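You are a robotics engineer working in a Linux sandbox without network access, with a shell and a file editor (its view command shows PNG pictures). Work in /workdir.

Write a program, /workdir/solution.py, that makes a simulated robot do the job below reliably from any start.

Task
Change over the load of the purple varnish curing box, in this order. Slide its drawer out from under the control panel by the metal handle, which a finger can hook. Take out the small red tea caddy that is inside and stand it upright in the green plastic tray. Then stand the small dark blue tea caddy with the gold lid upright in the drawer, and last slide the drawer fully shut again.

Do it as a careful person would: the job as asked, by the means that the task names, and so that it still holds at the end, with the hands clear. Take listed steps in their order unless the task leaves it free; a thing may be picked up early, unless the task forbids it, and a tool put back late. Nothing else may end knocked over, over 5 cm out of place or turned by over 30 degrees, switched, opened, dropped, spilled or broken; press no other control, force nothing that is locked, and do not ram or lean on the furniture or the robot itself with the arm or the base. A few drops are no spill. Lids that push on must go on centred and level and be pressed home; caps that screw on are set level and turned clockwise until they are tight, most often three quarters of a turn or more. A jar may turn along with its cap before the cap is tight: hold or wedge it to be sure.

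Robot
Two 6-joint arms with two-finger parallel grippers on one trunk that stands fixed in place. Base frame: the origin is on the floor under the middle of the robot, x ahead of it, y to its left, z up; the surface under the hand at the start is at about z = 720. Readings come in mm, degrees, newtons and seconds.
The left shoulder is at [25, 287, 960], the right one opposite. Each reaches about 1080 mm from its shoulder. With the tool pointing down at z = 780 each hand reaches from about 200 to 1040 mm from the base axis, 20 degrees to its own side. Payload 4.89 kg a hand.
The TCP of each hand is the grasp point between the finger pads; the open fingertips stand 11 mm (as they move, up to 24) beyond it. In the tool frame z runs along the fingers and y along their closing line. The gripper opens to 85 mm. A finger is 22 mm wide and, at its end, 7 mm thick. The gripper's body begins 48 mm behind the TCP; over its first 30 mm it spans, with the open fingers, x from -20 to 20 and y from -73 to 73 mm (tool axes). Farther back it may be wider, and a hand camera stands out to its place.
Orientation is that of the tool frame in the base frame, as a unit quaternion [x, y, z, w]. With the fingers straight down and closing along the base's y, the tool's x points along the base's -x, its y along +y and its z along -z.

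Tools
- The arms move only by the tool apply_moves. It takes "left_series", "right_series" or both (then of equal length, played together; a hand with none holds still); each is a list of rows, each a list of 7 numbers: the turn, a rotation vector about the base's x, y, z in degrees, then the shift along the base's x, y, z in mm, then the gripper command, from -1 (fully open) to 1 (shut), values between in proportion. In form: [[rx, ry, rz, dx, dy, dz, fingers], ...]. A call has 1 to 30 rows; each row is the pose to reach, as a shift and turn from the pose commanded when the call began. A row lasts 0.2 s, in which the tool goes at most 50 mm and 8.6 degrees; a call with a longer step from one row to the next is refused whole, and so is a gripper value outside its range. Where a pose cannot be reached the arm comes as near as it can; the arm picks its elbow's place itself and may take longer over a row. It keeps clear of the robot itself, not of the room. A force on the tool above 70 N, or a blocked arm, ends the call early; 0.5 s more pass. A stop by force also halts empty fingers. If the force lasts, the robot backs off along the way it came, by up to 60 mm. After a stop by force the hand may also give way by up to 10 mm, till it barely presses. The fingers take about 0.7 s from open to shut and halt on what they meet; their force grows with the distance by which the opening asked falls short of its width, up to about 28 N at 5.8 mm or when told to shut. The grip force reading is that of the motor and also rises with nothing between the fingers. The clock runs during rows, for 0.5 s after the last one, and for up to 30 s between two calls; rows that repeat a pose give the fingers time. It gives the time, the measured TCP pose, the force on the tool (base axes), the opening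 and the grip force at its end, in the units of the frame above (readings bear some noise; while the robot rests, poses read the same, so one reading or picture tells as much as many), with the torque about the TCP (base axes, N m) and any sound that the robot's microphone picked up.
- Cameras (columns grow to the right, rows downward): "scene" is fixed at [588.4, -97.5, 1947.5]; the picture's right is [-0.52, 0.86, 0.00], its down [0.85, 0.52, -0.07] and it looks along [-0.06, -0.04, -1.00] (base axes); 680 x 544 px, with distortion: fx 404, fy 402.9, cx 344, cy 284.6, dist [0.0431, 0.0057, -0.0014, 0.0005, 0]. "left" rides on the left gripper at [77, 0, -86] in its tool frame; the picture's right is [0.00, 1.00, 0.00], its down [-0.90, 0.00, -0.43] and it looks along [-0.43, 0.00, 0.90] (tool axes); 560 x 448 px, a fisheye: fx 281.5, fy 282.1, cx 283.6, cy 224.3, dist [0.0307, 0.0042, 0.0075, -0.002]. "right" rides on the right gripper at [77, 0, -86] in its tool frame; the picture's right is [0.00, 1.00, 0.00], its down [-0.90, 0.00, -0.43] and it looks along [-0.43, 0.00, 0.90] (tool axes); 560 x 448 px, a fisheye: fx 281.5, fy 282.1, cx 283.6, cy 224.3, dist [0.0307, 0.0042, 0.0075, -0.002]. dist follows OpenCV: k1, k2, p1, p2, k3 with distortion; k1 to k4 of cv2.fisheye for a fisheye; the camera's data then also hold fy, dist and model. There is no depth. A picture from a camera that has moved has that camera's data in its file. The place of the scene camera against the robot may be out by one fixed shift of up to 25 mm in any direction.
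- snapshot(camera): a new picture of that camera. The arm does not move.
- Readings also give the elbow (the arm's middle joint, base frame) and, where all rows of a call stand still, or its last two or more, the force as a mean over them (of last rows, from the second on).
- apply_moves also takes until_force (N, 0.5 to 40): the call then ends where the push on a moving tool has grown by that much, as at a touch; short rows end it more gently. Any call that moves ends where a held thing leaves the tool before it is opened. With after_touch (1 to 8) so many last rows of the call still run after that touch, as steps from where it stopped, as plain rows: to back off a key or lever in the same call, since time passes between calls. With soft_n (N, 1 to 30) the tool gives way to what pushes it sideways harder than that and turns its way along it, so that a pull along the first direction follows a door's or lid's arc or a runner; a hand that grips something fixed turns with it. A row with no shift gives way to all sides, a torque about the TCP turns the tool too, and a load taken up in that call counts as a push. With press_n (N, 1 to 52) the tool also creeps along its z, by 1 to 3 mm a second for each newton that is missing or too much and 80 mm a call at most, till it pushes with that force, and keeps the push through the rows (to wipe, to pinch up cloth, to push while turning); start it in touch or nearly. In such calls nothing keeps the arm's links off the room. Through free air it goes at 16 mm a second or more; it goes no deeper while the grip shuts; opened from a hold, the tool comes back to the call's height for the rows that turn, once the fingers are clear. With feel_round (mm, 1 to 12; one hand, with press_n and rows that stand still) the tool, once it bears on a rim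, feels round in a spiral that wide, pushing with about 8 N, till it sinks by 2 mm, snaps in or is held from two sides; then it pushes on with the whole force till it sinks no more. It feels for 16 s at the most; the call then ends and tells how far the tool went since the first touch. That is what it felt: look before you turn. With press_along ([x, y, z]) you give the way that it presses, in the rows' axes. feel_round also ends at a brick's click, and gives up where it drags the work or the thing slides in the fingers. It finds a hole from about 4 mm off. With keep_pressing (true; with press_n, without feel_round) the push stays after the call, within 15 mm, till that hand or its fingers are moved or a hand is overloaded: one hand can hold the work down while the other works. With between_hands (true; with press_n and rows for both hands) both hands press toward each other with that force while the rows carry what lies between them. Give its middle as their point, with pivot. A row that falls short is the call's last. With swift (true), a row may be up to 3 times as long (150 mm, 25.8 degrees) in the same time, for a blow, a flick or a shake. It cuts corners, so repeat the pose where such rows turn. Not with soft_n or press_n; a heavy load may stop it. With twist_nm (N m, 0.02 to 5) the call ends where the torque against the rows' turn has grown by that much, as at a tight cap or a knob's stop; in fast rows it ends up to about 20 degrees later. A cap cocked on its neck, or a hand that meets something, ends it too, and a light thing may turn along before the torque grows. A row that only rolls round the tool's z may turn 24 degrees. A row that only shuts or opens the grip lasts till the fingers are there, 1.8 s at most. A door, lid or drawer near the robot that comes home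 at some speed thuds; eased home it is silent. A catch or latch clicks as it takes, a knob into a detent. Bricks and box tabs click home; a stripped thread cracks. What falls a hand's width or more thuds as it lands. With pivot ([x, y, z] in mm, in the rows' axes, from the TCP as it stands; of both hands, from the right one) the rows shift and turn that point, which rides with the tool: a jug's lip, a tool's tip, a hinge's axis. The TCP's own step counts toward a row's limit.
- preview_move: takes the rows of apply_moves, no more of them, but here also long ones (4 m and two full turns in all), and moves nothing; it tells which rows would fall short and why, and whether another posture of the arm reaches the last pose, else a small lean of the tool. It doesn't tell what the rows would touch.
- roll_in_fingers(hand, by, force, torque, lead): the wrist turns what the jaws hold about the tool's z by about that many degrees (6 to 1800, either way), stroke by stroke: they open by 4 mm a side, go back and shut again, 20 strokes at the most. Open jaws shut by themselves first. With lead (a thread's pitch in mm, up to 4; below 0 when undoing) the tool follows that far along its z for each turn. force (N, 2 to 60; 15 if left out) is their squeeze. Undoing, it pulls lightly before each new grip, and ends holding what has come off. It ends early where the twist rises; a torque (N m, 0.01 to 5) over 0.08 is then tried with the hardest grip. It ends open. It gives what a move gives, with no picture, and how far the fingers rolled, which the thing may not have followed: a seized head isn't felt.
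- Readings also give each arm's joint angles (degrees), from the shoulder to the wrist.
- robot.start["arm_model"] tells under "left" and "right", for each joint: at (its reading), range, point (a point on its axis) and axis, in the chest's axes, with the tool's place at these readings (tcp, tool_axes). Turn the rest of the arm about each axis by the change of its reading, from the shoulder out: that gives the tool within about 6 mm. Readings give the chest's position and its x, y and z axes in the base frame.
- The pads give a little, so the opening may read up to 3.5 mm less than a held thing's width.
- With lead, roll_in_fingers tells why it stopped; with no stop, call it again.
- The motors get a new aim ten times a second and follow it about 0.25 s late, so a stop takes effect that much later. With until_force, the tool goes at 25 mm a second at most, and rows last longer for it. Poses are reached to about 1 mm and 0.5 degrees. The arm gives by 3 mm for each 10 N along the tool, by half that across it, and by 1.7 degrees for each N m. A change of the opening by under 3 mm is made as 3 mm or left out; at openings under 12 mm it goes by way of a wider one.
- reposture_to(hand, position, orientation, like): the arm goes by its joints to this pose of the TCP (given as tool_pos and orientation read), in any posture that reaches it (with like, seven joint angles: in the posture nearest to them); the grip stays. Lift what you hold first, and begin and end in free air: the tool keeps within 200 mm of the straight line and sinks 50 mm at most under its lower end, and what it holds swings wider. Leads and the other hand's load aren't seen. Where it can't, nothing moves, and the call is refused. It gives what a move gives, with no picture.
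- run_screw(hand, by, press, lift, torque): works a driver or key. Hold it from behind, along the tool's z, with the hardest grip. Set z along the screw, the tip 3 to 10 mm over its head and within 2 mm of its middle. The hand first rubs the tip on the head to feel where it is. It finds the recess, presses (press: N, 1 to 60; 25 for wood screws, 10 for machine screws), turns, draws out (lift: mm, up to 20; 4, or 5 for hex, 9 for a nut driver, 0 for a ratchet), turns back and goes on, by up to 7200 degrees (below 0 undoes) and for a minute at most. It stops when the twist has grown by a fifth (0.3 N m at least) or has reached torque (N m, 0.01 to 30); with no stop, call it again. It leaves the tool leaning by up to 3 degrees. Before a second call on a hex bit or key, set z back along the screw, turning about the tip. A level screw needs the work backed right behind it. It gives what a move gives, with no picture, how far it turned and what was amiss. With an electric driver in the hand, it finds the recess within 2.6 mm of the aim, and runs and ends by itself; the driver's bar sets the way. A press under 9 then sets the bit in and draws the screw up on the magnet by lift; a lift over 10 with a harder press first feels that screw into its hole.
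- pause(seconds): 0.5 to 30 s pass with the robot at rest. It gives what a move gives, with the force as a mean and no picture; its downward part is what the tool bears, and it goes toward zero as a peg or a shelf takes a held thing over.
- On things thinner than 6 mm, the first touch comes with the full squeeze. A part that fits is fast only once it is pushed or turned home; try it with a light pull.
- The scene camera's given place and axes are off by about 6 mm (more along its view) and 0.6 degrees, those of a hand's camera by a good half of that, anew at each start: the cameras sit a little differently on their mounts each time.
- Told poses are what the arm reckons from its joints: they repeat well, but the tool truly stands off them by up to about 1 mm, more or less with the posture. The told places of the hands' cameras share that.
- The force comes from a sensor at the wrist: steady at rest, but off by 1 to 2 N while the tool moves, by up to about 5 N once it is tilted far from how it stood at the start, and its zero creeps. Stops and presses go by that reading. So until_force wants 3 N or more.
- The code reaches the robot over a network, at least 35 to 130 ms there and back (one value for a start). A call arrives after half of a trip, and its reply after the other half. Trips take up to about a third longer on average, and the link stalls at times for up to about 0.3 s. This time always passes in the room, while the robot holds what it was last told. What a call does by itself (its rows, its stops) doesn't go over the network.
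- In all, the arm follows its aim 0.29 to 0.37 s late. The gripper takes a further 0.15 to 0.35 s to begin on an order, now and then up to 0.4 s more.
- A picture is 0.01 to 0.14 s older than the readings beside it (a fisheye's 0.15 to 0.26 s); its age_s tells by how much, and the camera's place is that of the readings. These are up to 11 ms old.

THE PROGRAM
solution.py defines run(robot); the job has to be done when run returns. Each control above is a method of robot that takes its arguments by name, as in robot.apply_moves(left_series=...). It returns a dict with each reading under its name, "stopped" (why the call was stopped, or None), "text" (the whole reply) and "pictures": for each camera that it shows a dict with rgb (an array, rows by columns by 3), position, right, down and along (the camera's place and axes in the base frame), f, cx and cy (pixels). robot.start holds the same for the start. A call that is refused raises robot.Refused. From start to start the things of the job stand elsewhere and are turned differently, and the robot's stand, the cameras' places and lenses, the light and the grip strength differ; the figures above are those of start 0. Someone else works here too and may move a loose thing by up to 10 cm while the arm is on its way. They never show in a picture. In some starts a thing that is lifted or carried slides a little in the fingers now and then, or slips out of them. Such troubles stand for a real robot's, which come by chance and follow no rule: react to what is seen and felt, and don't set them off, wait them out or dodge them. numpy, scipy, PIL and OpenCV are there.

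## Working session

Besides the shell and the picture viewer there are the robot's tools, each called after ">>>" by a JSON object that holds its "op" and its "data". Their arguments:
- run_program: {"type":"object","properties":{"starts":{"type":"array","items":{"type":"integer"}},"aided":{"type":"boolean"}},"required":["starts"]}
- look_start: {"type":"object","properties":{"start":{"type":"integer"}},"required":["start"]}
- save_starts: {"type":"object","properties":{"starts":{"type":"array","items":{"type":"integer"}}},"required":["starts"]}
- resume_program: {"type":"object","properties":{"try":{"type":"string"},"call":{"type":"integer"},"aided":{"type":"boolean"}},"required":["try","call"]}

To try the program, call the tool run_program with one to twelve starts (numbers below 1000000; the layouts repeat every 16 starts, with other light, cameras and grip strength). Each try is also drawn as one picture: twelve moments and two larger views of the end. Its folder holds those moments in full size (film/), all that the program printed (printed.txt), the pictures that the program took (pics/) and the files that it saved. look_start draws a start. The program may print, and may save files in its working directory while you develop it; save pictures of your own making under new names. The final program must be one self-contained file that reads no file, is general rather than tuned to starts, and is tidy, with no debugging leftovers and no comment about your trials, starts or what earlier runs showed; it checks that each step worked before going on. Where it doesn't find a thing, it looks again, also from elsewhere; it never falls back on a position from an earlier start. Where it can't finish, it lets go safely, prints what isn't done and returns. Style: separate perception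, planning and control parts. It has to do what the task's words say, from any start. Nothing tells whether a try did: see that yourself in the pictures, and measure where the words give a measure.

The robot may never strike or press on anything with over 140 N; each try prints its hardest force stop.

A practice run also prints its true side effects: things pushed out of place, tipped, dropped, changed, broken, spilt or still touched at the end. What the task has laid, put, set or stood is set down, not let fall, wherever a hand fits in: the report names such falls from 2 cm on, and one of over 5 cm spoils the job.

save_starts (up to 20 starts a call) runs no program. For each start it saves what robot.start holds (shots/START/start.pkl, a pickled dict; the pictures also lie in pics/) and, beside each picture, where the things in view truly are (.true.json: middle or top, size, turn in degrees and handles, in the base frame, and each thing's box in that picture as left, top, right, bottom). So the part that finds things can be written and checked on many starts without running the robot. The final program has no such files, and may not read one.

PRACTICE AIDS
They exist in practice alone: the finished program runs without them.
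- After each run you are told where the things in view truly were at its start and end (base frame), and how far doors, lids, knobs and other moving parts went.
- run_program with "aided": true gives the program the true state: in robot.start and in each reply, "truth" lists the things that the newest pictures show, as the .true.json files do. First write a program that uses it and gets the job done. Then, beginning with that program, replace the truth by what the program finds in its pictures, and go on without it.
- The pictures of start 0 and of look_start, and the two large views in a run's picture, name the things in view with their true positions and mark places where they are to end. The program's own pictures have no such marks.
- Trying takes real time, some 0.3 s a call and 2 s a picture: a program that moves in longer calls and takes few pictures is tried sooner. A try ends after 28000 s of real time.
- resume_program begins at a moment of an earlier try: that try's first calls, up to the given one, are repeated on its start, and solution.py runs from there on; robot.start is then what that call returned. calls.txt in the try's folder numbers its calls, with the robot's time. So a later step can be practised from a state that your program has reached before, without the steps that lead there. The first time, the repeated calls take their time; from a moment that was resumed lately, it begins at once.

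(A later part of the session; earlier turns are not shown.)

View /workdir/dev/scenes0.png

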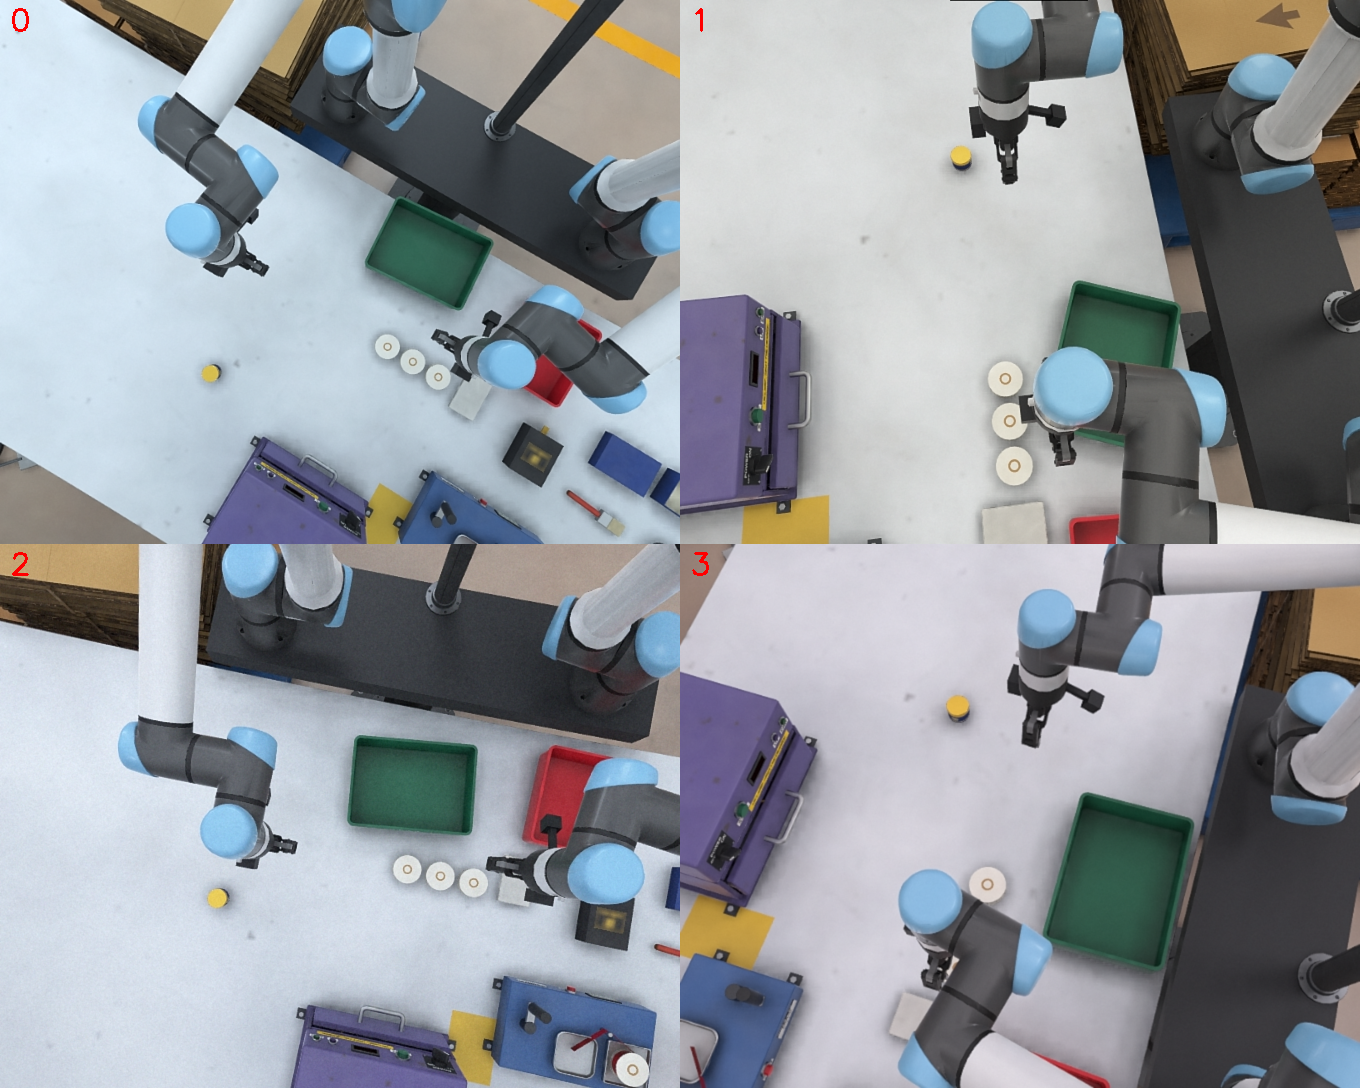

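View /workdir/dev/scenes1.png

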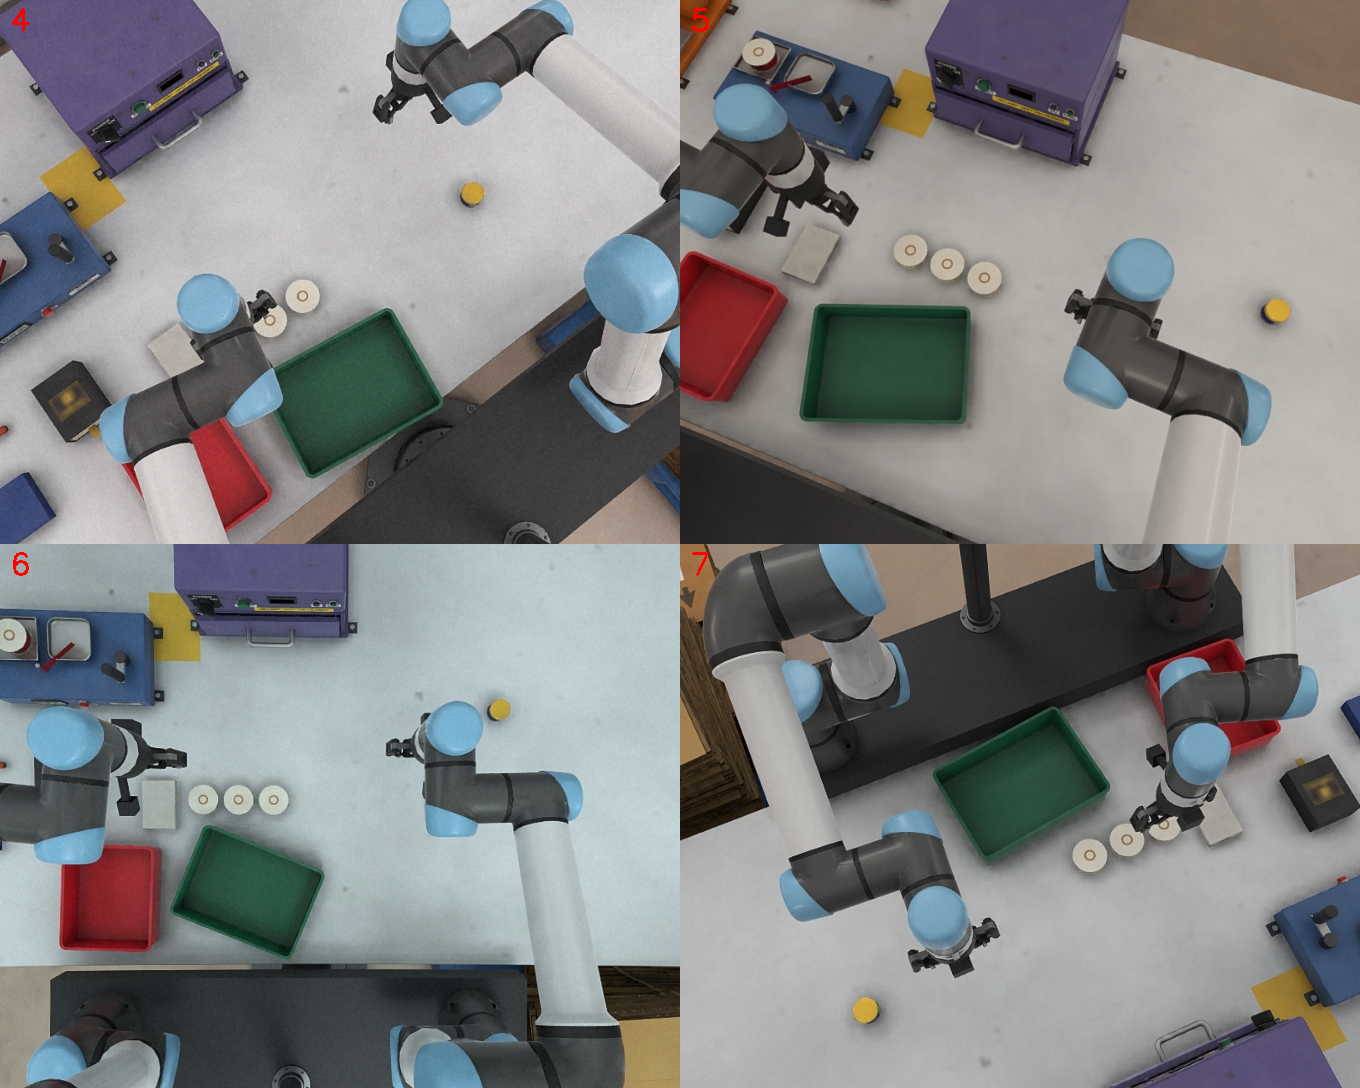

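View /workdir/dev/scenes2.png

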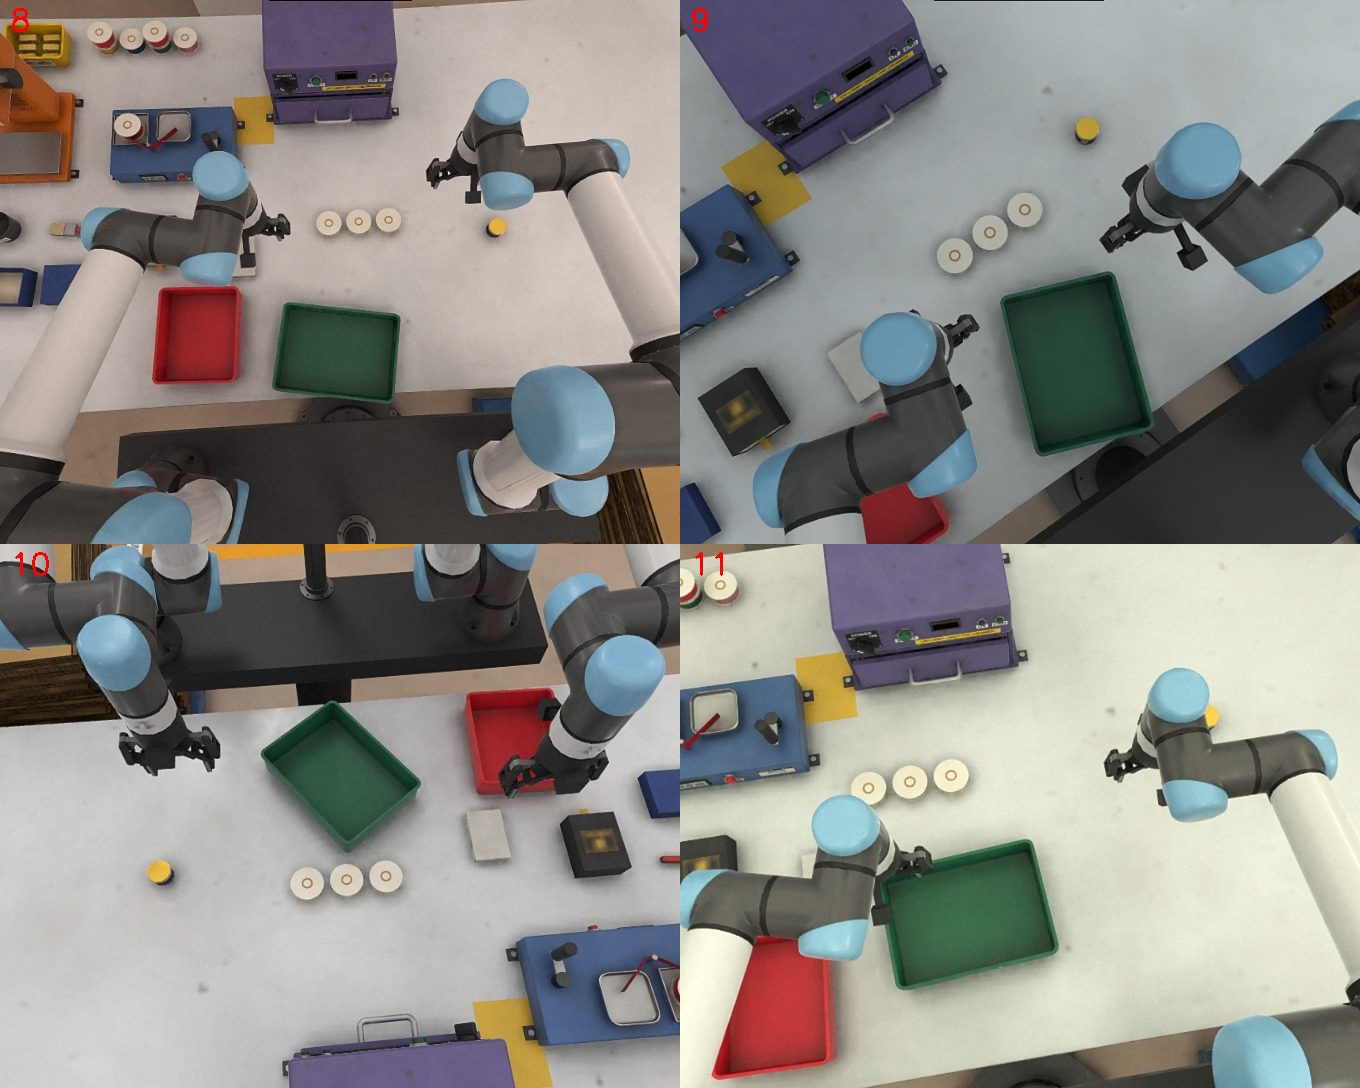

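View /workdir/dev/scenes3.png

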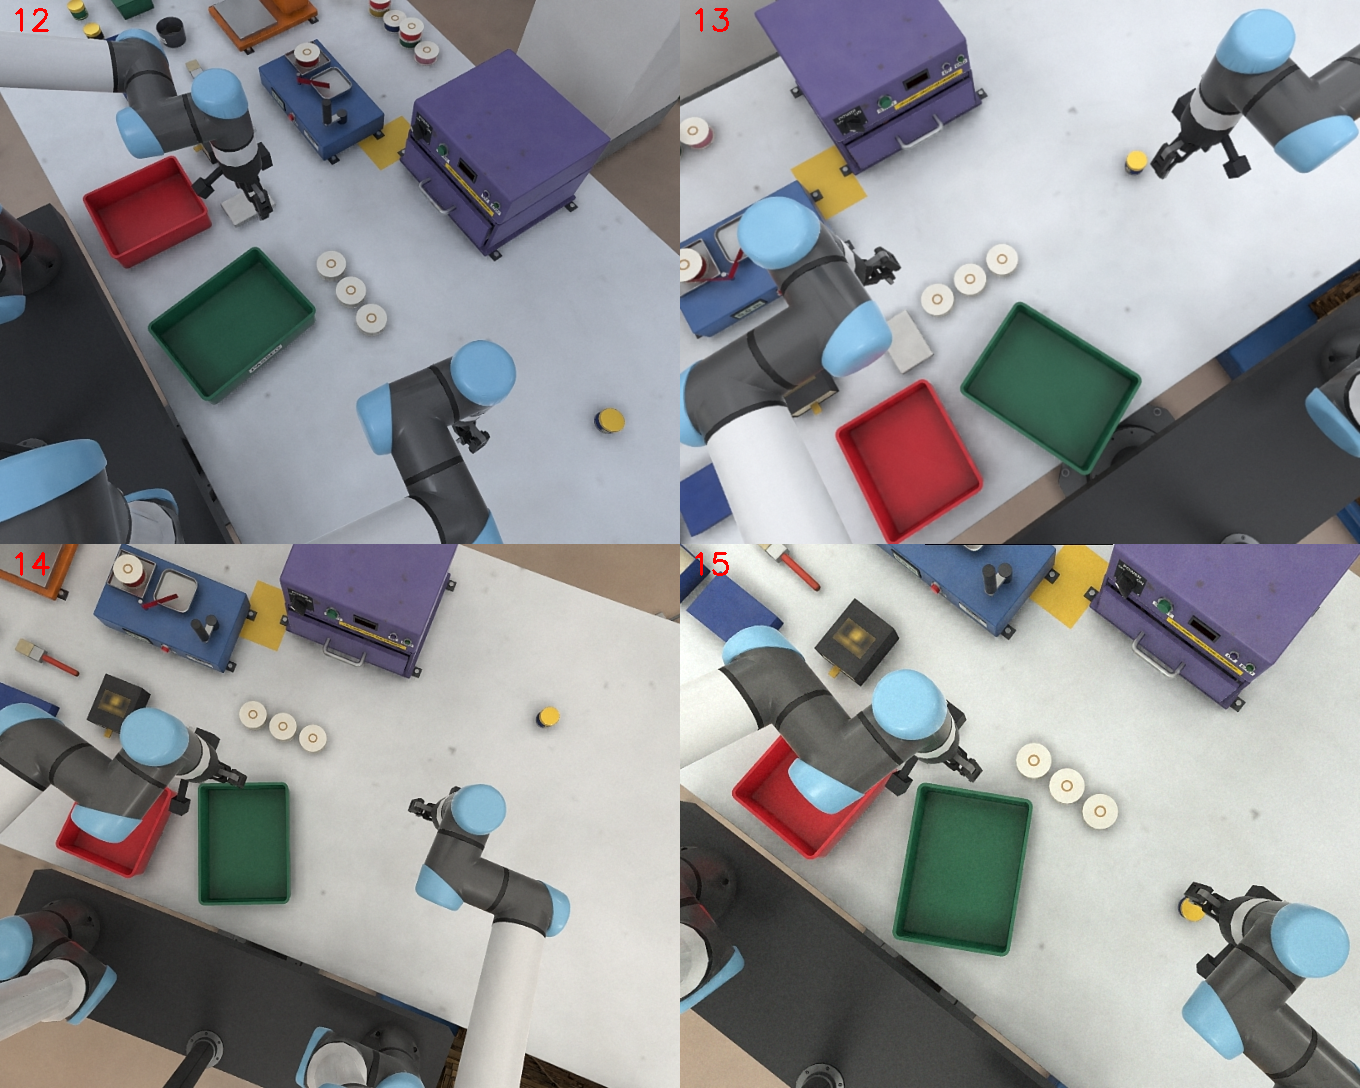

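```bash
cd /workdir; python3 -c "
import pickle, json
for i in range(16):
    s=pickle.load(open(f'shots/{i}/start.pkl','rb'))
    print('==',i,s['left_tool_pos'],s['right_tool_pos'],s['chest position'],s['chest axes'][0], s['pictures']['scene']['position'], s['pictures']['scene']['f'])
    seen={}
    for c in ['scene','left','right']:
        for t in json.load(open(f'shots/{i}/pics/000_{c}.true.json'))['things']:
            t.pop('box',None)
            seen[json.dumps(t)]=t
    for t in seen.values():
        if 'drawer' in t['name'] or 'caddy' in t['name'] or 'tray' in t['name']:
            print('   ',{k:v for k,v in t.items() if k not in ('moves','tilt')})
    print('   others',[(t['name'],t.get('centre')) for t in seen.values() if not ('drawer' in t['name'] or 'caddy' in t['name'] or 'tray' in t['name'])])
"
```

```text
== 0 [538.6, 155.8, 1012.1] [608.6, -363.3, 1065.5] [-0.1, 0.0, 959.8] [1.0, -0.0002, 0.0] [ 588.4  -97.5 1947.5] 404.0
    {'name': 'varnish curing box drawer', 'centre': [1110.0, 50.0, 775.0], 'handles': [[989.0, 50.0, 788.0]], 'axis': [-1.0, 0.0, 0.0], 'now': 0.0, 'shut_open': [0.0, 200.0]}
    {'name': 'pass tray', 'top': [328.0, 11.0, 724.0], 'size': [294.0, 214.0], 'yaw': -86.0}
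    {'name': 'small tea caddy', 'centre': [948.0, -352.0, 738.0], 'size': [48.0, 48.0, 36.0], 'yaw': 148.0, 'foot_top_z': [720.0, 756.0]}
    {'name': 'passed tray', 'centre': [328.0, 11.0, 755.0], 'size': [300.0, 220.0, 70.0], 'yaw': -86.0, 'foot_top_z': [720.0, 790.0]}
    {'name': 'reject tray', 'centre': [400.0, 430.0, 755.0], 'size': [200.0, 240.0, 70.0], 'yaw': -92.0, 'foot_top_z': [720.0, 790.0]}
   others [('empty bobbin', [620.0, 135.0, 733.0]), ('empty bobbin', [620.0, 220.0, 733.0]), ('empty bobbin', [620.0, 50.0, 733.0]), ('foam pad', [620.0, 330.0, 728.0])]
== 1 [537.7, 159.2, 1041.3] [564.3, -287.4, 1041.9] [-0.1, -0.0, 960.0] [1.0, 0.0, 0.0] [ 600.   225.9 1875.8] 551.7
    {'name': 'varnish curing box drawer', 'centre': [1110.0, 50.0, 775.0], 'handles': [[989.0, 50.0, 788.0]], 'axis': [-1.0, 0.0, 0.0], 'now': 0.0, 'shut_open': [0.0, 200.0]}
    {'name': 'pass tray', 'top': [390.0, 49.0, 724.0], 'size': [294.0, 214.0], 'yaw': 70.0}
    {'name': 'small tea caddy', 'centre': [657.0, -482.0, 738.0], 'size': [48.0, 48.0, 36.0], 'yaw': -162.0, 'foot_top_z': [720.0, 756.0]}
    {'name': 'passed tray', 'centre': [390.0, 49.0, 755.0], 'size': [300.0, 220.0, 70.0], 'yaw': 70.0, 'foot_top_z': [720.0, 790.0]}
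    {'name': 'reject tray', 'centre': [400.0, 430.0, 755.0], 'size': [200.0, 240.0, 70.0], 'yaw': -92.0, 'foot_top_z': [720.0, 790.0]}
   others [('empty bobbin', [608.0, 135.0, 733.0]), ('empty bobbin', [608.0, 220.0, 733.0]), ('empty bobbin', [608.0, 50.0, 733.0]), ('foam pad', [620.0, 330.0, 728.0])]
== 2 [562.6, 213.2, 1038.4] [604.2, -282.7, 974.8] [-0.0, -0.0, 959.9] [1.0, -0.0002, 0.0] [ 609.  -120.9 1900.3] 449.0
    {'name': 'varnish curing box drawer', 'centre': [1060.0, 50.0, 775.0], 'handles': [[939.0, 50.0, 788.0]], 'axis': [-1.0, 0.0, 0.0], 'now': 0.0, 'shut_open': [0.0, 200.0]}
    {'name': 'small tea caddy', 'centre': [1021.0, -17.0, 770.0], 'size': [48.0, 48.0, 36.0], 'yaw': -75.0, 'foot_top_z': [752.0, 788.0]}
    {'name': 'pass tray', 'top': [390.0, 17.0, 724.0], 'size': [294.0, 214.0], 'yaw': 96.0}
    {'name': 'small tea caddy', 'centre': [763.0, -404.0, 738.0], 'size': [48.0, 48.0, 36.0], 'yaw': 114.0, 'foot_top_z': [720.0, 756.0]}
    {'name': 'passed tray', 'centre': [390.0, 17.0, 755.0], 'size': [300.0, 220.0, 70.0], 'yaw': 96.0, 'foot_top_z': [720.0, 790.0]}
    {'name': 'reject tray', 'centre': [350.0, 430.0, 755.0], 'size': [200.0, 240.0, 70.0], 'yaw': -92.0, 'foot_top_z': [720.0, 790.0]}
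   others [('empty bobbin', [597.0, 220.0, 733.0]), ('empty bobbin', [597.0, 135.0, 733.0]), ('foam pad', [570.0, 330.0, 728.0]), ('empty bobbin', [597.0, 50.0, 733.0]), ('ribbon winder crank', [873.0, 385.0, 820.0]), ('varnish curing box power switch', [978.0, 170.0, 895.0])]
== 3 [532.0, 177.3, 1003.1] [510.4, -230.2, 1027.4] [0.1, 0.1, 960.0] [1.0, -0.0002, 0.0] [ 361.   360.9 2171.9] 750.7
    {'name': 'varnish curing box drawer', 'centre': [1060.0, 0.0, 775.0], 'handles': [[939.0, 0.0, 788.0]], 'axis': [-1.0, 0.0, 0.0], 'now': 0.0, 'shut_open': [0.0, 200.0]}
    {'name': 'small tea caddy', 'centre': [1020.0, -43.0, 770.0], 'size': [48.0, 48.0, 36.0], 'yaw': 170.0, 'foot_top_z': [752.0, 788.0]}
    {'name': 'pass tray', 'top': [303.0, -77.0, 724.0], 'size': [294.0, 214.0], 'yaw': 92.0}
    {'name': 'small tea caddy', 'centre': [727.0, -352.0, 738.0], 'size': [48.0, 48.0, 36.0], 'yaw': 118.0, 'foot_top_z': [720.0, 756.0]}
    {'name': 'reject tray', 'centre': [350.0, 380.0, 755.0], 'size': [200.0, 240.0, 70.0], 'yaw': -92.0, 'foot_top_z': [720.0, 790.0]}
    {'name': 'passed tray', 'centre': [303.0, -77.0, 755.0], 'size': [300.0, 220.0, 70.0], 'yaw': 92.0, 'foot_top_z': [720.0, 790.0]}
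    {'name': 'drawer gift box', 'centre': [620.0, 500.0, 745.0], 'size': [100.0, 130.0, 50.0], 'yaw': -90.0, 'foot_top_z': [720.0, 770.0]}
    {'name': 'gift box drawer', 'centre': [618.0, 500.0, 736.0], 'handles': [[543.0, 500.0, 745.0]], 'axis': [-1.0, 0.0, 0.0], 'now': 0.0, 'shut_open': [0.0, 90.0]}
   others [('empty bobbin', [544.0, 170.0, 733.0]), ('empty bobbin', [544.0, 85.0, 733.0]), ('foam pad', [570.0, 280.0, 728.0]), ('empty bobbin', [544.0, 0.0, 733.0]), ('ribbon winder crank', [873.0, 335.0, 820.0])]
== 4 [529.7, 183.3, 1057.2] [697.7, -306.3, 985.8] [-0.0, 0.0, 960.2] [1.0, -0.0002, 0.0] [ 307.9  137.7 2236.5] 714.8
    {'name': 'varnish curing box drawer', 'centre': [1110.0, 50.0, 775.0], 'handles': [[989.0, 50.0, 788.0]], 'axis': [-1.0, 0.0, 0.0], 'now': 0.0, 'shut_open': [0.0, 200.0]}
    {'name': 'pass tray', 'top': [345.0, 91.0, 724.0], 'size': [294.0, 214.0], 'yaw': 81.0}
    {'name': 'small tea caddy', 'centre': [524.0, -375.0, 738.0], 'size': [48.0, 48.0, 36.0], 'yaw': -2.0, 'foot_top_z': [720.0, 756.0]}
    {'name': 'passed tray', 'centre': [345.0, 91.0, 755.0], 'size': [300.0, 220.0, 70.0], 'yaw': 81.0, 'foot_top_z': [720.0, 790.0]}
    {'name': 'reject tray', 'centre': [400.0, 430.0, 755.0], 'size': [200.0, 240.0, 70.0], 'yaw': -92.0, 'foot_top_z': [720.0, 790.0]}
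   others [('empty bobbin', [565.0, 220.0, 733.0]), ('empty bobbin', [565.0, 135.0, 733.0]), ('empty bobbin', [565.0, 50.0, 733.0]), ('foam pad', [620.0, 330.0, 728.0])]
== 5 [594.6, 221.2, 982.6] [577.7, -302.3, 981.2] [0.2, -0.0, 960.1] [1.0, -0.0002, 0.0] [ 326.5 -262.9 1905.3] 577.6
    {'name': 'varnish curing box drawer', 'centre': [1060.0, 50.0, 775.0], 'handles': [[939.0, 50.0, 788.0]], 'axis': [-1.0, 0.0, 0.0], 'now': 0.0, 'shut_open': [0.0, 200.0]}
    {'name': 'pass tray', 'top': [412.0, 60.0, 724.0], 'size': [294.0, 214.0], 'yaw': 110.0}
    {'name': 'small tea caddy', 'centre': [800.0, -622.0, 738.0], 'size': [48.0, 48.0, 36.0], 'yaw': -121.0, 'foot_top_z': [720.0, 756.0]}
    {'name': 'passed tray', 'centre': [412.0, 60.0, 755.0], 'size': [300.0, 220.0, 70.0], 'yaw': 110.0, 'foot_top_z': [720.0, 790.0]}
    {'name': 'reject tray', 'centre': [350.0, 430.0, 755.0], 'size': [200.0, 240.0, 70.0], 'yaw': -92.0, 'foot_top_z': [720.0, 790.0]}
    {'name': 'drawer gift box', 'centre': [620.0, 550.0, 745.0], 'size': [100.0, 130.0, 50.0], 'yaw': -90.0, 'foot_top_z': [720.0, 770.0]}
    {'name': 'gift box drawer', 'centre': [618.0, 550.0, 736.0], 'handles': [[543.0, 550.0, 745.0]], 'axis': [-1.0, 0.0, 0.0], 'now': 0.0, 'shut_open': [0.0, 90.0]}
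   others [('empty bobbin', [650.0, 131.0, 733.0]), ('foam pad', [570.0, 330.0, 728.0]), ('empty bobbin', [650.0, 46.0, 733.0]), ('ribbon winder crank', [873.0, 385.0, 820.0]), ('empty bobbin', [650.0, -39.0, 733.0]), ('varnish curing box power switch', [978.0, 170.0, 895.0]), ('ribbon winder zero button', [804.0, 490.0, 758.0]), ('varnish curing box start button', [984.0, 90.0, 902.0])]
== 6 [641.5, 226.5, 1055.6] [673.3, -271.2, 968.4] [0.1, -0.2, 960.1] [1.0, -0.0002, 0.0] [ 562.3 -107.6 1960.8] 491.7
    {'name': 'varnish curing box drawer', 'centre': [1060.0, 50.0, 775.0], 'handles': [[939.0, 50.0, 788.0]], 'axis': [-1.0, 0.0, 0.0], 'now': 0.0, 'shut_open': [0.0, 200.0]}
    {'name': 'small tea caddy', 'centre': [1133.0, -22.0, 770.0], 'size': [48.0, 48.0, 36.0], 'yaw': -155.0, 'foot_top_z': [752.0, 788.0]}
    {'name': 'pass tray', 'top': [363.0, 105.0, 724.0], 'size': [294.0, 214.0], 'yaw': -112.0}
    {'name': 'small tea caddy', 'centre': [803.0, -496.0, 738.0], 'size': [48.0, 48.0, 36.0], 'yaw': -129.0, 'foot_top_z': [720.0, 756.0]}
    {'name': 'passed tray', 'centre': [363.0, 105.0, 755.0], 'size': [300.0, 220.0, 70.0], 'yaw': -112.0, 'foot_top_z': [720.0, 790.0]}
    {'name': 'drawer gift box', 'centre': [620.0, 550.0, 745.0], 'size': [100.0, 130.0, 50.0], 'yaw': -90.0, 'foot_top_z': [720.0, 770.0]}
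   others [('empty bobbin', [583.0, 220.0, 733.0]), ('empty bobbin', [583.0, 135.0, 733.0]), ('foam pad', [570.0, 330.0, 728.0]), ('ribbon winder crank', [873.0, 385.0, 820.0]), ('empty bobbin', [583.0, 50.0, 733.0]), ('varnish curing box power switch', [978.0, 170.0, 895.0]), ('varnish curing box start button', [984.0, 90.0, 902.0]), ('ribbon winder zero button', [804.0, 490.0, 758.0])]
== 7 [550.4, 107.2, 991.1] [624.6, -319.5, 1003.5] [0.0, 0.1, 959.8] [1.0, -0.0002, 0.0] [ 854.6 -291.  2253.1] 750.7
    {'name': 'varnish curing box drawer', 'centre': [1010.0, 0.0, 775.0], 'handles': [[889.0, 0.0, 788.0]], 'axis': [-1.0, 0.0, 0.0], 'now': 0.0, 'shut_open': [0.0, 200.0]}
    {'name': 'small tea caddy', 'centre': [1059.0, -52.0, 770.0], 'size': [48.0, 48.0, 36.0], 'yaw': -139.0, 'foot_top_z': [752.0, 788.0]}
    {'name': 'pass tray', 'top': [308.0, -71.0, 724.0], 'size': [294.0, 214.0], 'yaw': -83.0}
    {'name': 'small tea caddy', 'centre': [614.0, -530.0, 738.0], 'size': [48.0, 48.0, 36.0], 'yaw': -75.0, 'foot_top_z': [720.0, 756.0]}
    {'name': 'passed tray', 'centre': [308.0, -71.0, 755.0], 'size': [300.0, 220.0, 70.0], 'yaw': -83.0, 'foot_top_z': [720.0, 790.0]}
    {'name': 'reject tray', 'centre': [300.0, 380.0, 755.0], 'size': [200.0, 240.0, 70.0], 'yaw': -92.0, 'foot_top_z': [720.0, 790.0]}
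   others [('empty bobbin', [502.0, 85.0, 733.0]), ('empty bobbin', [502.0, 170.0, 733.0]), ('empty bobbin', [502.0, 0.0, 733.0]), ('foam pad', [520.0, 280.0, 728.0]), ('varnish curing box power switch', [928.0, 120.0, 895.0]), ('ribbon winder crank', [823.0, 335.0, 820.0]), ('varnish curing box start button', [934.0, 40.0, 902.0])]
== 8 [578.2, 176.4, 1012.7] [691.0, -267.1, 989.0] [0.1, -0.1, 959.9] [1.0, -0.0002, 0.0] [ 296.     7.7 1878.6] 416.7
    {'name': 'varnish curing box drawer', 'centre': [1110.0, 0.0, 775.0], 'handles': [[989.0, 0.0, 788.0]], 'axis': [-1.0, 0.0, 0.0], 'now': 0.0, 'shut_open': [0.0, 200.0]}
    {'name': 'pass tray', 'top': [335.0, 22.0, 724.0], 'size': [294.0, 214.0], 'yaw': -99.0}
    {'name': 'small tea caddy', 'centre': [660.0, -444.0, 738.0], 'size': [48.0, 48.0, 36.0], 'yaw': 69.0, 'foot_top_z': [720.0, 756.0]}
    {'name': 'reject tray', 'centre': [400.0, 380.0, 755.0], 'size': [200.0, 240.0, 70.0], 'yaw': -92.0, 'foot_top_z': [720.0, 790.0]}
    {'name': 'passed tray', 'centre': [335.0, 22.0, 755.0], 'size': [300.0, 220.0, 70.0], 'yaw': -99.0, 'foot_top_z': [720.0, 790.0]}
    {'name': 'drawer gift box', 'centre': [670.0, 500.0, 745.0], 'size': [100.0, 130.0, 50.0], 'yaw': -90.0, 'foot_top_z': [720.0, 770.0]}
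    {'name': 'gift box drawer', 'centre': [668.0, 500.0, 736.0], 'handles': [[593.0, 500.0, 745.0]], 'axis': [-1.0, 0.0, 0.0], 'now': 0.0, 'shut_open': [0.0, 90.0]}
   others [('empty bobbin', [700.0, -142.0, 733.0]), ('foam pad', [620.0, 280.0, 728.0]), ('empty bobbin', [700.0, -57.0, 733.0]), ('empty bobbin', [700.0, 28.0, 733.0]), ('ribbon winder crank', [923.0, 335.0, 820.0])]
== 9 [538.6, 153.1, 987.2] [521.3, -206.0, 1028.4] [-0.0, 0.0, 959.9] [1.0, -0.0002, 0.0] [ 446.8   44.4 1871.3] 558.7
    {'name': 'varnish curing box drawer', 'centre': [1110.0, 50.0, 775.0], 'handles': [[989.0, 50.0, 788.0]], 'axis': [-1.0, 0.0, 0.0], 'now': 0.0, 'shut_open': [0.0, 200.0]}
    {'name': 'small tea caddy', 'centre': [1098.0, -11.0, 770.0], 'size': [48.0, 48.0, 36.0], 'yaw': 56.0, 'foot_top_z': [752.0, 788.0]}
    {'name': 'pass tray', 'top': [392.0, -26.0, 724.0], 'size': [294.0, 214.0], 'yaw': 159.0}
    {'name': 'small tea caddy', 'centre': [768.0, -319.0, 738.0], 'size': [48.0, 48.0, 36.0], 'yaw': -17.0, 'foot_top_z': [720.0, 756.0]}
    {'name': 'passed tray', 'centre': [392.0, -26.0, 755.0], 'size': [300.0, 220.0, 70.0], 'yaw': 159.0, 'foot_top_z': [720.0, 790.0]}
    {'name': 'reject tray', 'centre': [400.0, 430.0, 755.0], 'size': [200.0, 240.0, 70.0], 'yaw': -92.0, 'foot_top_z': [720.0, 790.0]}
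   others [('empty bobbin', [700.0, 52.0, 733.0]), ('foam pad', [620.0, 330.0, 728.0]), ('empty bobbin', [700.0, -33.0, 733.0]), ('empty bobbin', [700.0, -118.0, 733.0])]
== 10 [678.1, 316.2, 1071.4] [570.1, -264.8, 1050.5] [-0.2, -0.0, 959.9] [1.0, -0.0002, 0.0] [1032.6  -37.8 1842.8] 526.9
    {'name': 'varnish curing box drawer', 'centre': [1110.0, 50.0, 775.0], 'handles': [[989.0, 50.0, 788.0]], 'axis': [-1.0, 0.0, 0.0], 'now': 0.0, 'shut_open': [0.0, 200.0]}
    {'name': 'small tea caddy', 'centre': [1128.0, 125.0, 770.0], 'size': [48.0, 48.0, 36.0], 'yaw': -38.0, 'foot_top_z': [752.0, 788.0]}
    {'name': 'pass tray', 'top': [450.0, 12.0, 724.0], 'size': [294.0, 214.0], 'yaw': -144.0}
    {'name': 'small tea caddy', 'centre': [646.0, -394.0, 738.0], 'size': [48.0, 48.0, 36.0], 'yaw': 159.0, 'foot_top_z': [720.0, 756.0]}
    {'name': 'drawer gift box', 'centre': [670.0, 550.0, 745.0], 'size': [100.0, 130.0, 50.0], 'yaw': -90.0, 'foot_top_z': [720.0, 770.0]}
    {'name': 'gift box drawer', 'centre': [668.0, 550.0, 736.0], 'handles': [[593.0, 550.0, 745.0]], 'axis': [-1.0, 0.0, 0.0], 'now': 0.0, 'shut_open': [0.0, 90.0]}
    {'name': 'passed tray', 'centre': [450.0, 12.0, 755.0], 'size': [300.0, 220.0, 70.0], 'yaw': -144.0, 'foot_top_z': [720.0, 790.0]}
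    {'name': 'reject tray', 'centre': [400.0, 430.0, 755.0], 'size': [200.0, 240.0, 70.0], 'yaw': -92.0, 'foot_top_z': [720.0, 790.0]}
   others [('foam pad', [620.0, 330.0, 728.0]), ('ribbon winder crank', [923.0, 385.0, 820.0]), ('empty bobbin', [700.0, -81.0, 733.0]), ('ribbon winder zero button', [854.0, 490.0, 758.0]), ('empty bobbin', [700.0, 89.0, 733.0]), ('varnish curing box power switch', [1028.0, 170.0, 895.0]), ('empty bobbin', [700.0, 4.0, 733.0])]
== 11 [538.8, 154.3, 1024.5] [654.0, -288.7, 991.3] [-0.1, -0.0, 960.0] [1.0, -0.0002, 0.0] [ 253.9  -25.3 2141.3] 717.1
    {'name': 'varnish curing box drawer', 'centre': [1110.0, 50.0, 775.0], 'handles': [[989.0, 50.0, 788.0]], 'axis': [-1.0, 0.0, 0.0], 'now': 0.0, 'shut_open': [0.0, 200.0]}
    {'name': 'pass tray', 'top': [501.0, 56.0, 724.0], 'size': [294.0, 214.0], 'yaw': -86.0}
    {'name': 'small tea caddy', 'centre': [834.0, -495.0, 738.0], 'size': [48.0, 48.0, 36.0], 'yaw': -6.0, 'foot_top_z': [720.0, 756.0]}
    {'name': 'passed tray', 'centre': [501.0, 56.0, 755.0], 'size': [300.0, 220.0, 70.0], 'yaw': -86.0, 'foot_top_z': [720.0, 790.0]}
    {'name': 'reject tray', 'centre': [400.0, 430.0, 755.0], 'size': [200.0, 240.0, 70.0], 'yaw': -92.0, 'foot_top_z': [720.0, 790.0]}
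   others [('foam pad', [620.0, 330.0, 728.0]), ('empty bobbin', [795.0, 135.0, 733.0]), ('empty bobbin', [795.0, 220.0, 733.0]), ('empty bobbin', [795.0, 50.0, 733.0])]
== 12 [536.9, 160.2, 993.6] [596.7, -389.8, 973.8] [0.2, 0.1, 959.9] [1.0, 0.0, 0.0] [ 377.4 -433.9 1881.8] 517.2
    {'name': 'varnish curing box drawer', 'centre': [1060.0, 50.0, 775.0], 'handles': [[939.0, 50.0, 788.0]], 'axis': [-1.0, 0.0, 0.0], 'now': 0.0, 'shut_open': [0.0, 200.0]}
    {'name': 'pass tray', 'top': [383.0, 47.0, 724.0], 'size': [294.0, 214.0], 'yaw': 8.0}
    {'name': 'small tea caddy', 'centre': [931.0, -577.0, 738.0], 'size': [48.0, 48.0, 36.0], 'yaw': 60.0, 'foot_top_z': [720.0, 756.0]}
    {'name': 'passed tray', 'centre': [383.0, 47.0, 755.0], 'size': [300.0, 220.0, 70.0], 'yaw': 8.0, 'foot_top_z': [720.0, 790.0]}
    {'name': 'reject tray', 'centre': [350.0, 430.0, 755.0], 'size': [200.0, 240.0, 70.0], 'yaw': -92.0, 'foot_top_z': [720.0, 790.0]}
   others [('empty bobbin', [650.0, 58.0, 733.0]), ('foam pad', [570.0, 330.0, 728.0]), ('empty bobbin', [650.0, -27.0, 733.0]), ('empty bobbin', [650.0, -112.0, 733.0]), ('ribbon winder crank', [873.0, 385.0, 820.0])]
== 13 [642.4, 304.5, 1064.4] [556.5, -270.4, 1045.2] [-0.0, -0.1, 959.8] [1.0, -0.0002, 0.0] [ 344.3  191.6 1859.9] 510.1
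    {'name': 'varnish curing box drawer', 'centre': [1110.0, 50.0, 775.0], 'handles': [[989.0, 50.0, 788.0]], 'axis': [-1.0, 0.0, 0.0], 'now': 0.0, 'shut_open': [0.0, 200.0]}
    {'name': 'small tea caddy', 'centre': [1116.0, 103.0, 770.0], 'size': [48.0, 48.0, 36.0], 'yaw': -78.0, 'foot_top_z': [752.0, 788.0]}
    {'name': 'pass tray', 'top': [366.0, 116.0, 724.0], 'size': [294.0, 214.0], 'yaw': -156.0}
    {'name': 'small tea caddy', 'centre': [687.0, -344.0, 738.0], 'size': [48.0, 48.0, 36.0], 'yaw': -58.0, 'foot_top_z': [720.0, 756.0]}
    {'name': 'varnish curing box drawer compartment', 'top': [1164.0, 50.0, 752.0], 'size': [288.0, 234.0], 'yaw': -90.0}
    {'name': 'drawer gift box', 'centre': [670.0, 550.0, 745.0], 'size': [100.0, 130.0, 50.0], 'yaw': -90.0, 'foot_top_z': [720.0, 770.0]}
    {'name': 'gift box drawer', 'centre': [668.0, 550.0, 736.0], 'handles': [[593.0, 550.0, 745.0]], 'axis': [-1.0, 0.0, 0.0], 'now': 0.0, 'shut_open': [0.0, 90.0]}
    {'name': 'reject tray', 'centre': [400.0, 430.0, 755.0], 'size': [200.0, 240.0, 70.0], 'yaw': -92.0, 'foot_top_z': [720.0, 790.0]}
   others [('foam pad', [620.0, 330.0, 728.0]), ('empty bobbin', [658.0, 220.0, 733.0]), ('empty bobbin', [658.0, 135.0, 733.0]), ('ribbon winder crank', [923.0, 385.0, 820.0]), ('ribbon winder zero button', [854.0, 490.0, 758.0]), ('empty bobbin', [658.0, 50.0, 733.0]), ('varnish curing box power switch', [1028.0, 170.0, 895.0])]
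== 14 [538.6, 155.6, 1054.6] [621.7, -299.6, 980.5] [0.1, 0.2, 959.9] [1.0, -0.0002, 0.0] [ 495.7 -122.6 1942.7] 453.6
    {'name': 'varnish curing box drawer', 'centre': [1060.0, 50.0, 775.0], 'handles': [[939.0, 50.0, 788.0]], 'axis': [-1.0, 0.0, 0.0], 'now': 0.0, 'shut_open': [0.0, 200.0]}
    {'name': 'pass tray', 'top': [410.0, 106.0, 724.0], 'size': [294.0, 214.0], 'yaw': -157.0}
    {'name': 'small tea caddy', 'centre': [1008.0, -504.0, 738.0], 'size': [48.0, 48.0, 36.0], 'yaw': -130.0, 'foot_top_z': [720.0, 756.0]}
    {'name': 'passed tray', 'centre': [410.0, 106.0, 755.0], 'size': [300.0, 220.0, 70.0], 'yaw': -157.0, 'foot_top_z': [720.0, 790.0]}
   others [('foam pad', [570.0, 330.0, 728.0]), ('empty bobbin', [732.0, 135.0, 733.0]), ('empty bobbin', [732.0, 220.0, 733.0]), ('empty bobbin', [732.0, 50.0, 733.0])]
== 15 [534.3, 168.8, 982.6] [596.1, -336.1, 981.9] [0.0, 0.3, 959.9] [1.0, -0.0002, 0.0] [ 467.1  -40.  1890.6] 563.4
    {'name': 'varnish curing box drawer', 'centre': [1060.0, 0.0, 775.0], 'handles': [[939.0, 0.0, 788.0]], 'axis': [-1.0, 0.0, 0.0], 'now': 0.0, 'shut_open': [0.0, 200.0]}
    {'name': 'pass tray', 'top': [392.0, 43.0, 724.0], 'size': [294.0, 214.0], 'yaw': -151.0}
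    {'name': 'small tea caddy', 'centre': [607.0, -365.0, 738.0], 'size': [48.0, 48.0, 36.0], 'yaw': -123.0, 'foot_top_z': [720.0, 756.0]}
    {'name': 'passed tray', 'centre': [392.0, 43.0, 755.0], 'size': [300.0, 220.0, 70.0], 'yaw': -151.0, 'foot_top_z': [720.0, 790.0]}
    {'name': 'reject tray', 'centre': [350.0, 380.0, 755.0], 'size': [200.0, 240.0, 70.0], 'yaw': -92.0, 'foot_top_z': [720.0, 790.0]}
    {'name': 'drawer gift box', 'centre': [620.0, 500.0, 745.0], 'size': [100.0, 130.0, 50.0], 'yaw': -90.0, 'foot_top_z': [720.0, 770.0]}
    {'name': 'gift box drawer', 'centre': [618.0, 500.0, 736.0], 'handles': [[543.0, 500.0, 745.0]], 'axis': [-1.0, 0.0, 0.0], 'now': 0.0, 'shut_open': [0.0, 90.0]}
   others [('foam pad', [570.0, 280.0, 728.0]), ('empty bobbin', [650.0, 69.0, 733.0]), ('empty bobbin', [650.0, -16.0, 733.0]), ('empty bobbin', [650.0, -101.0, 733.0]), ('ribbon winder crank', [873.0, 335.0, 820.0]), ('ribbon winder zero button', [804.0, 440.0, 758.0])]
```

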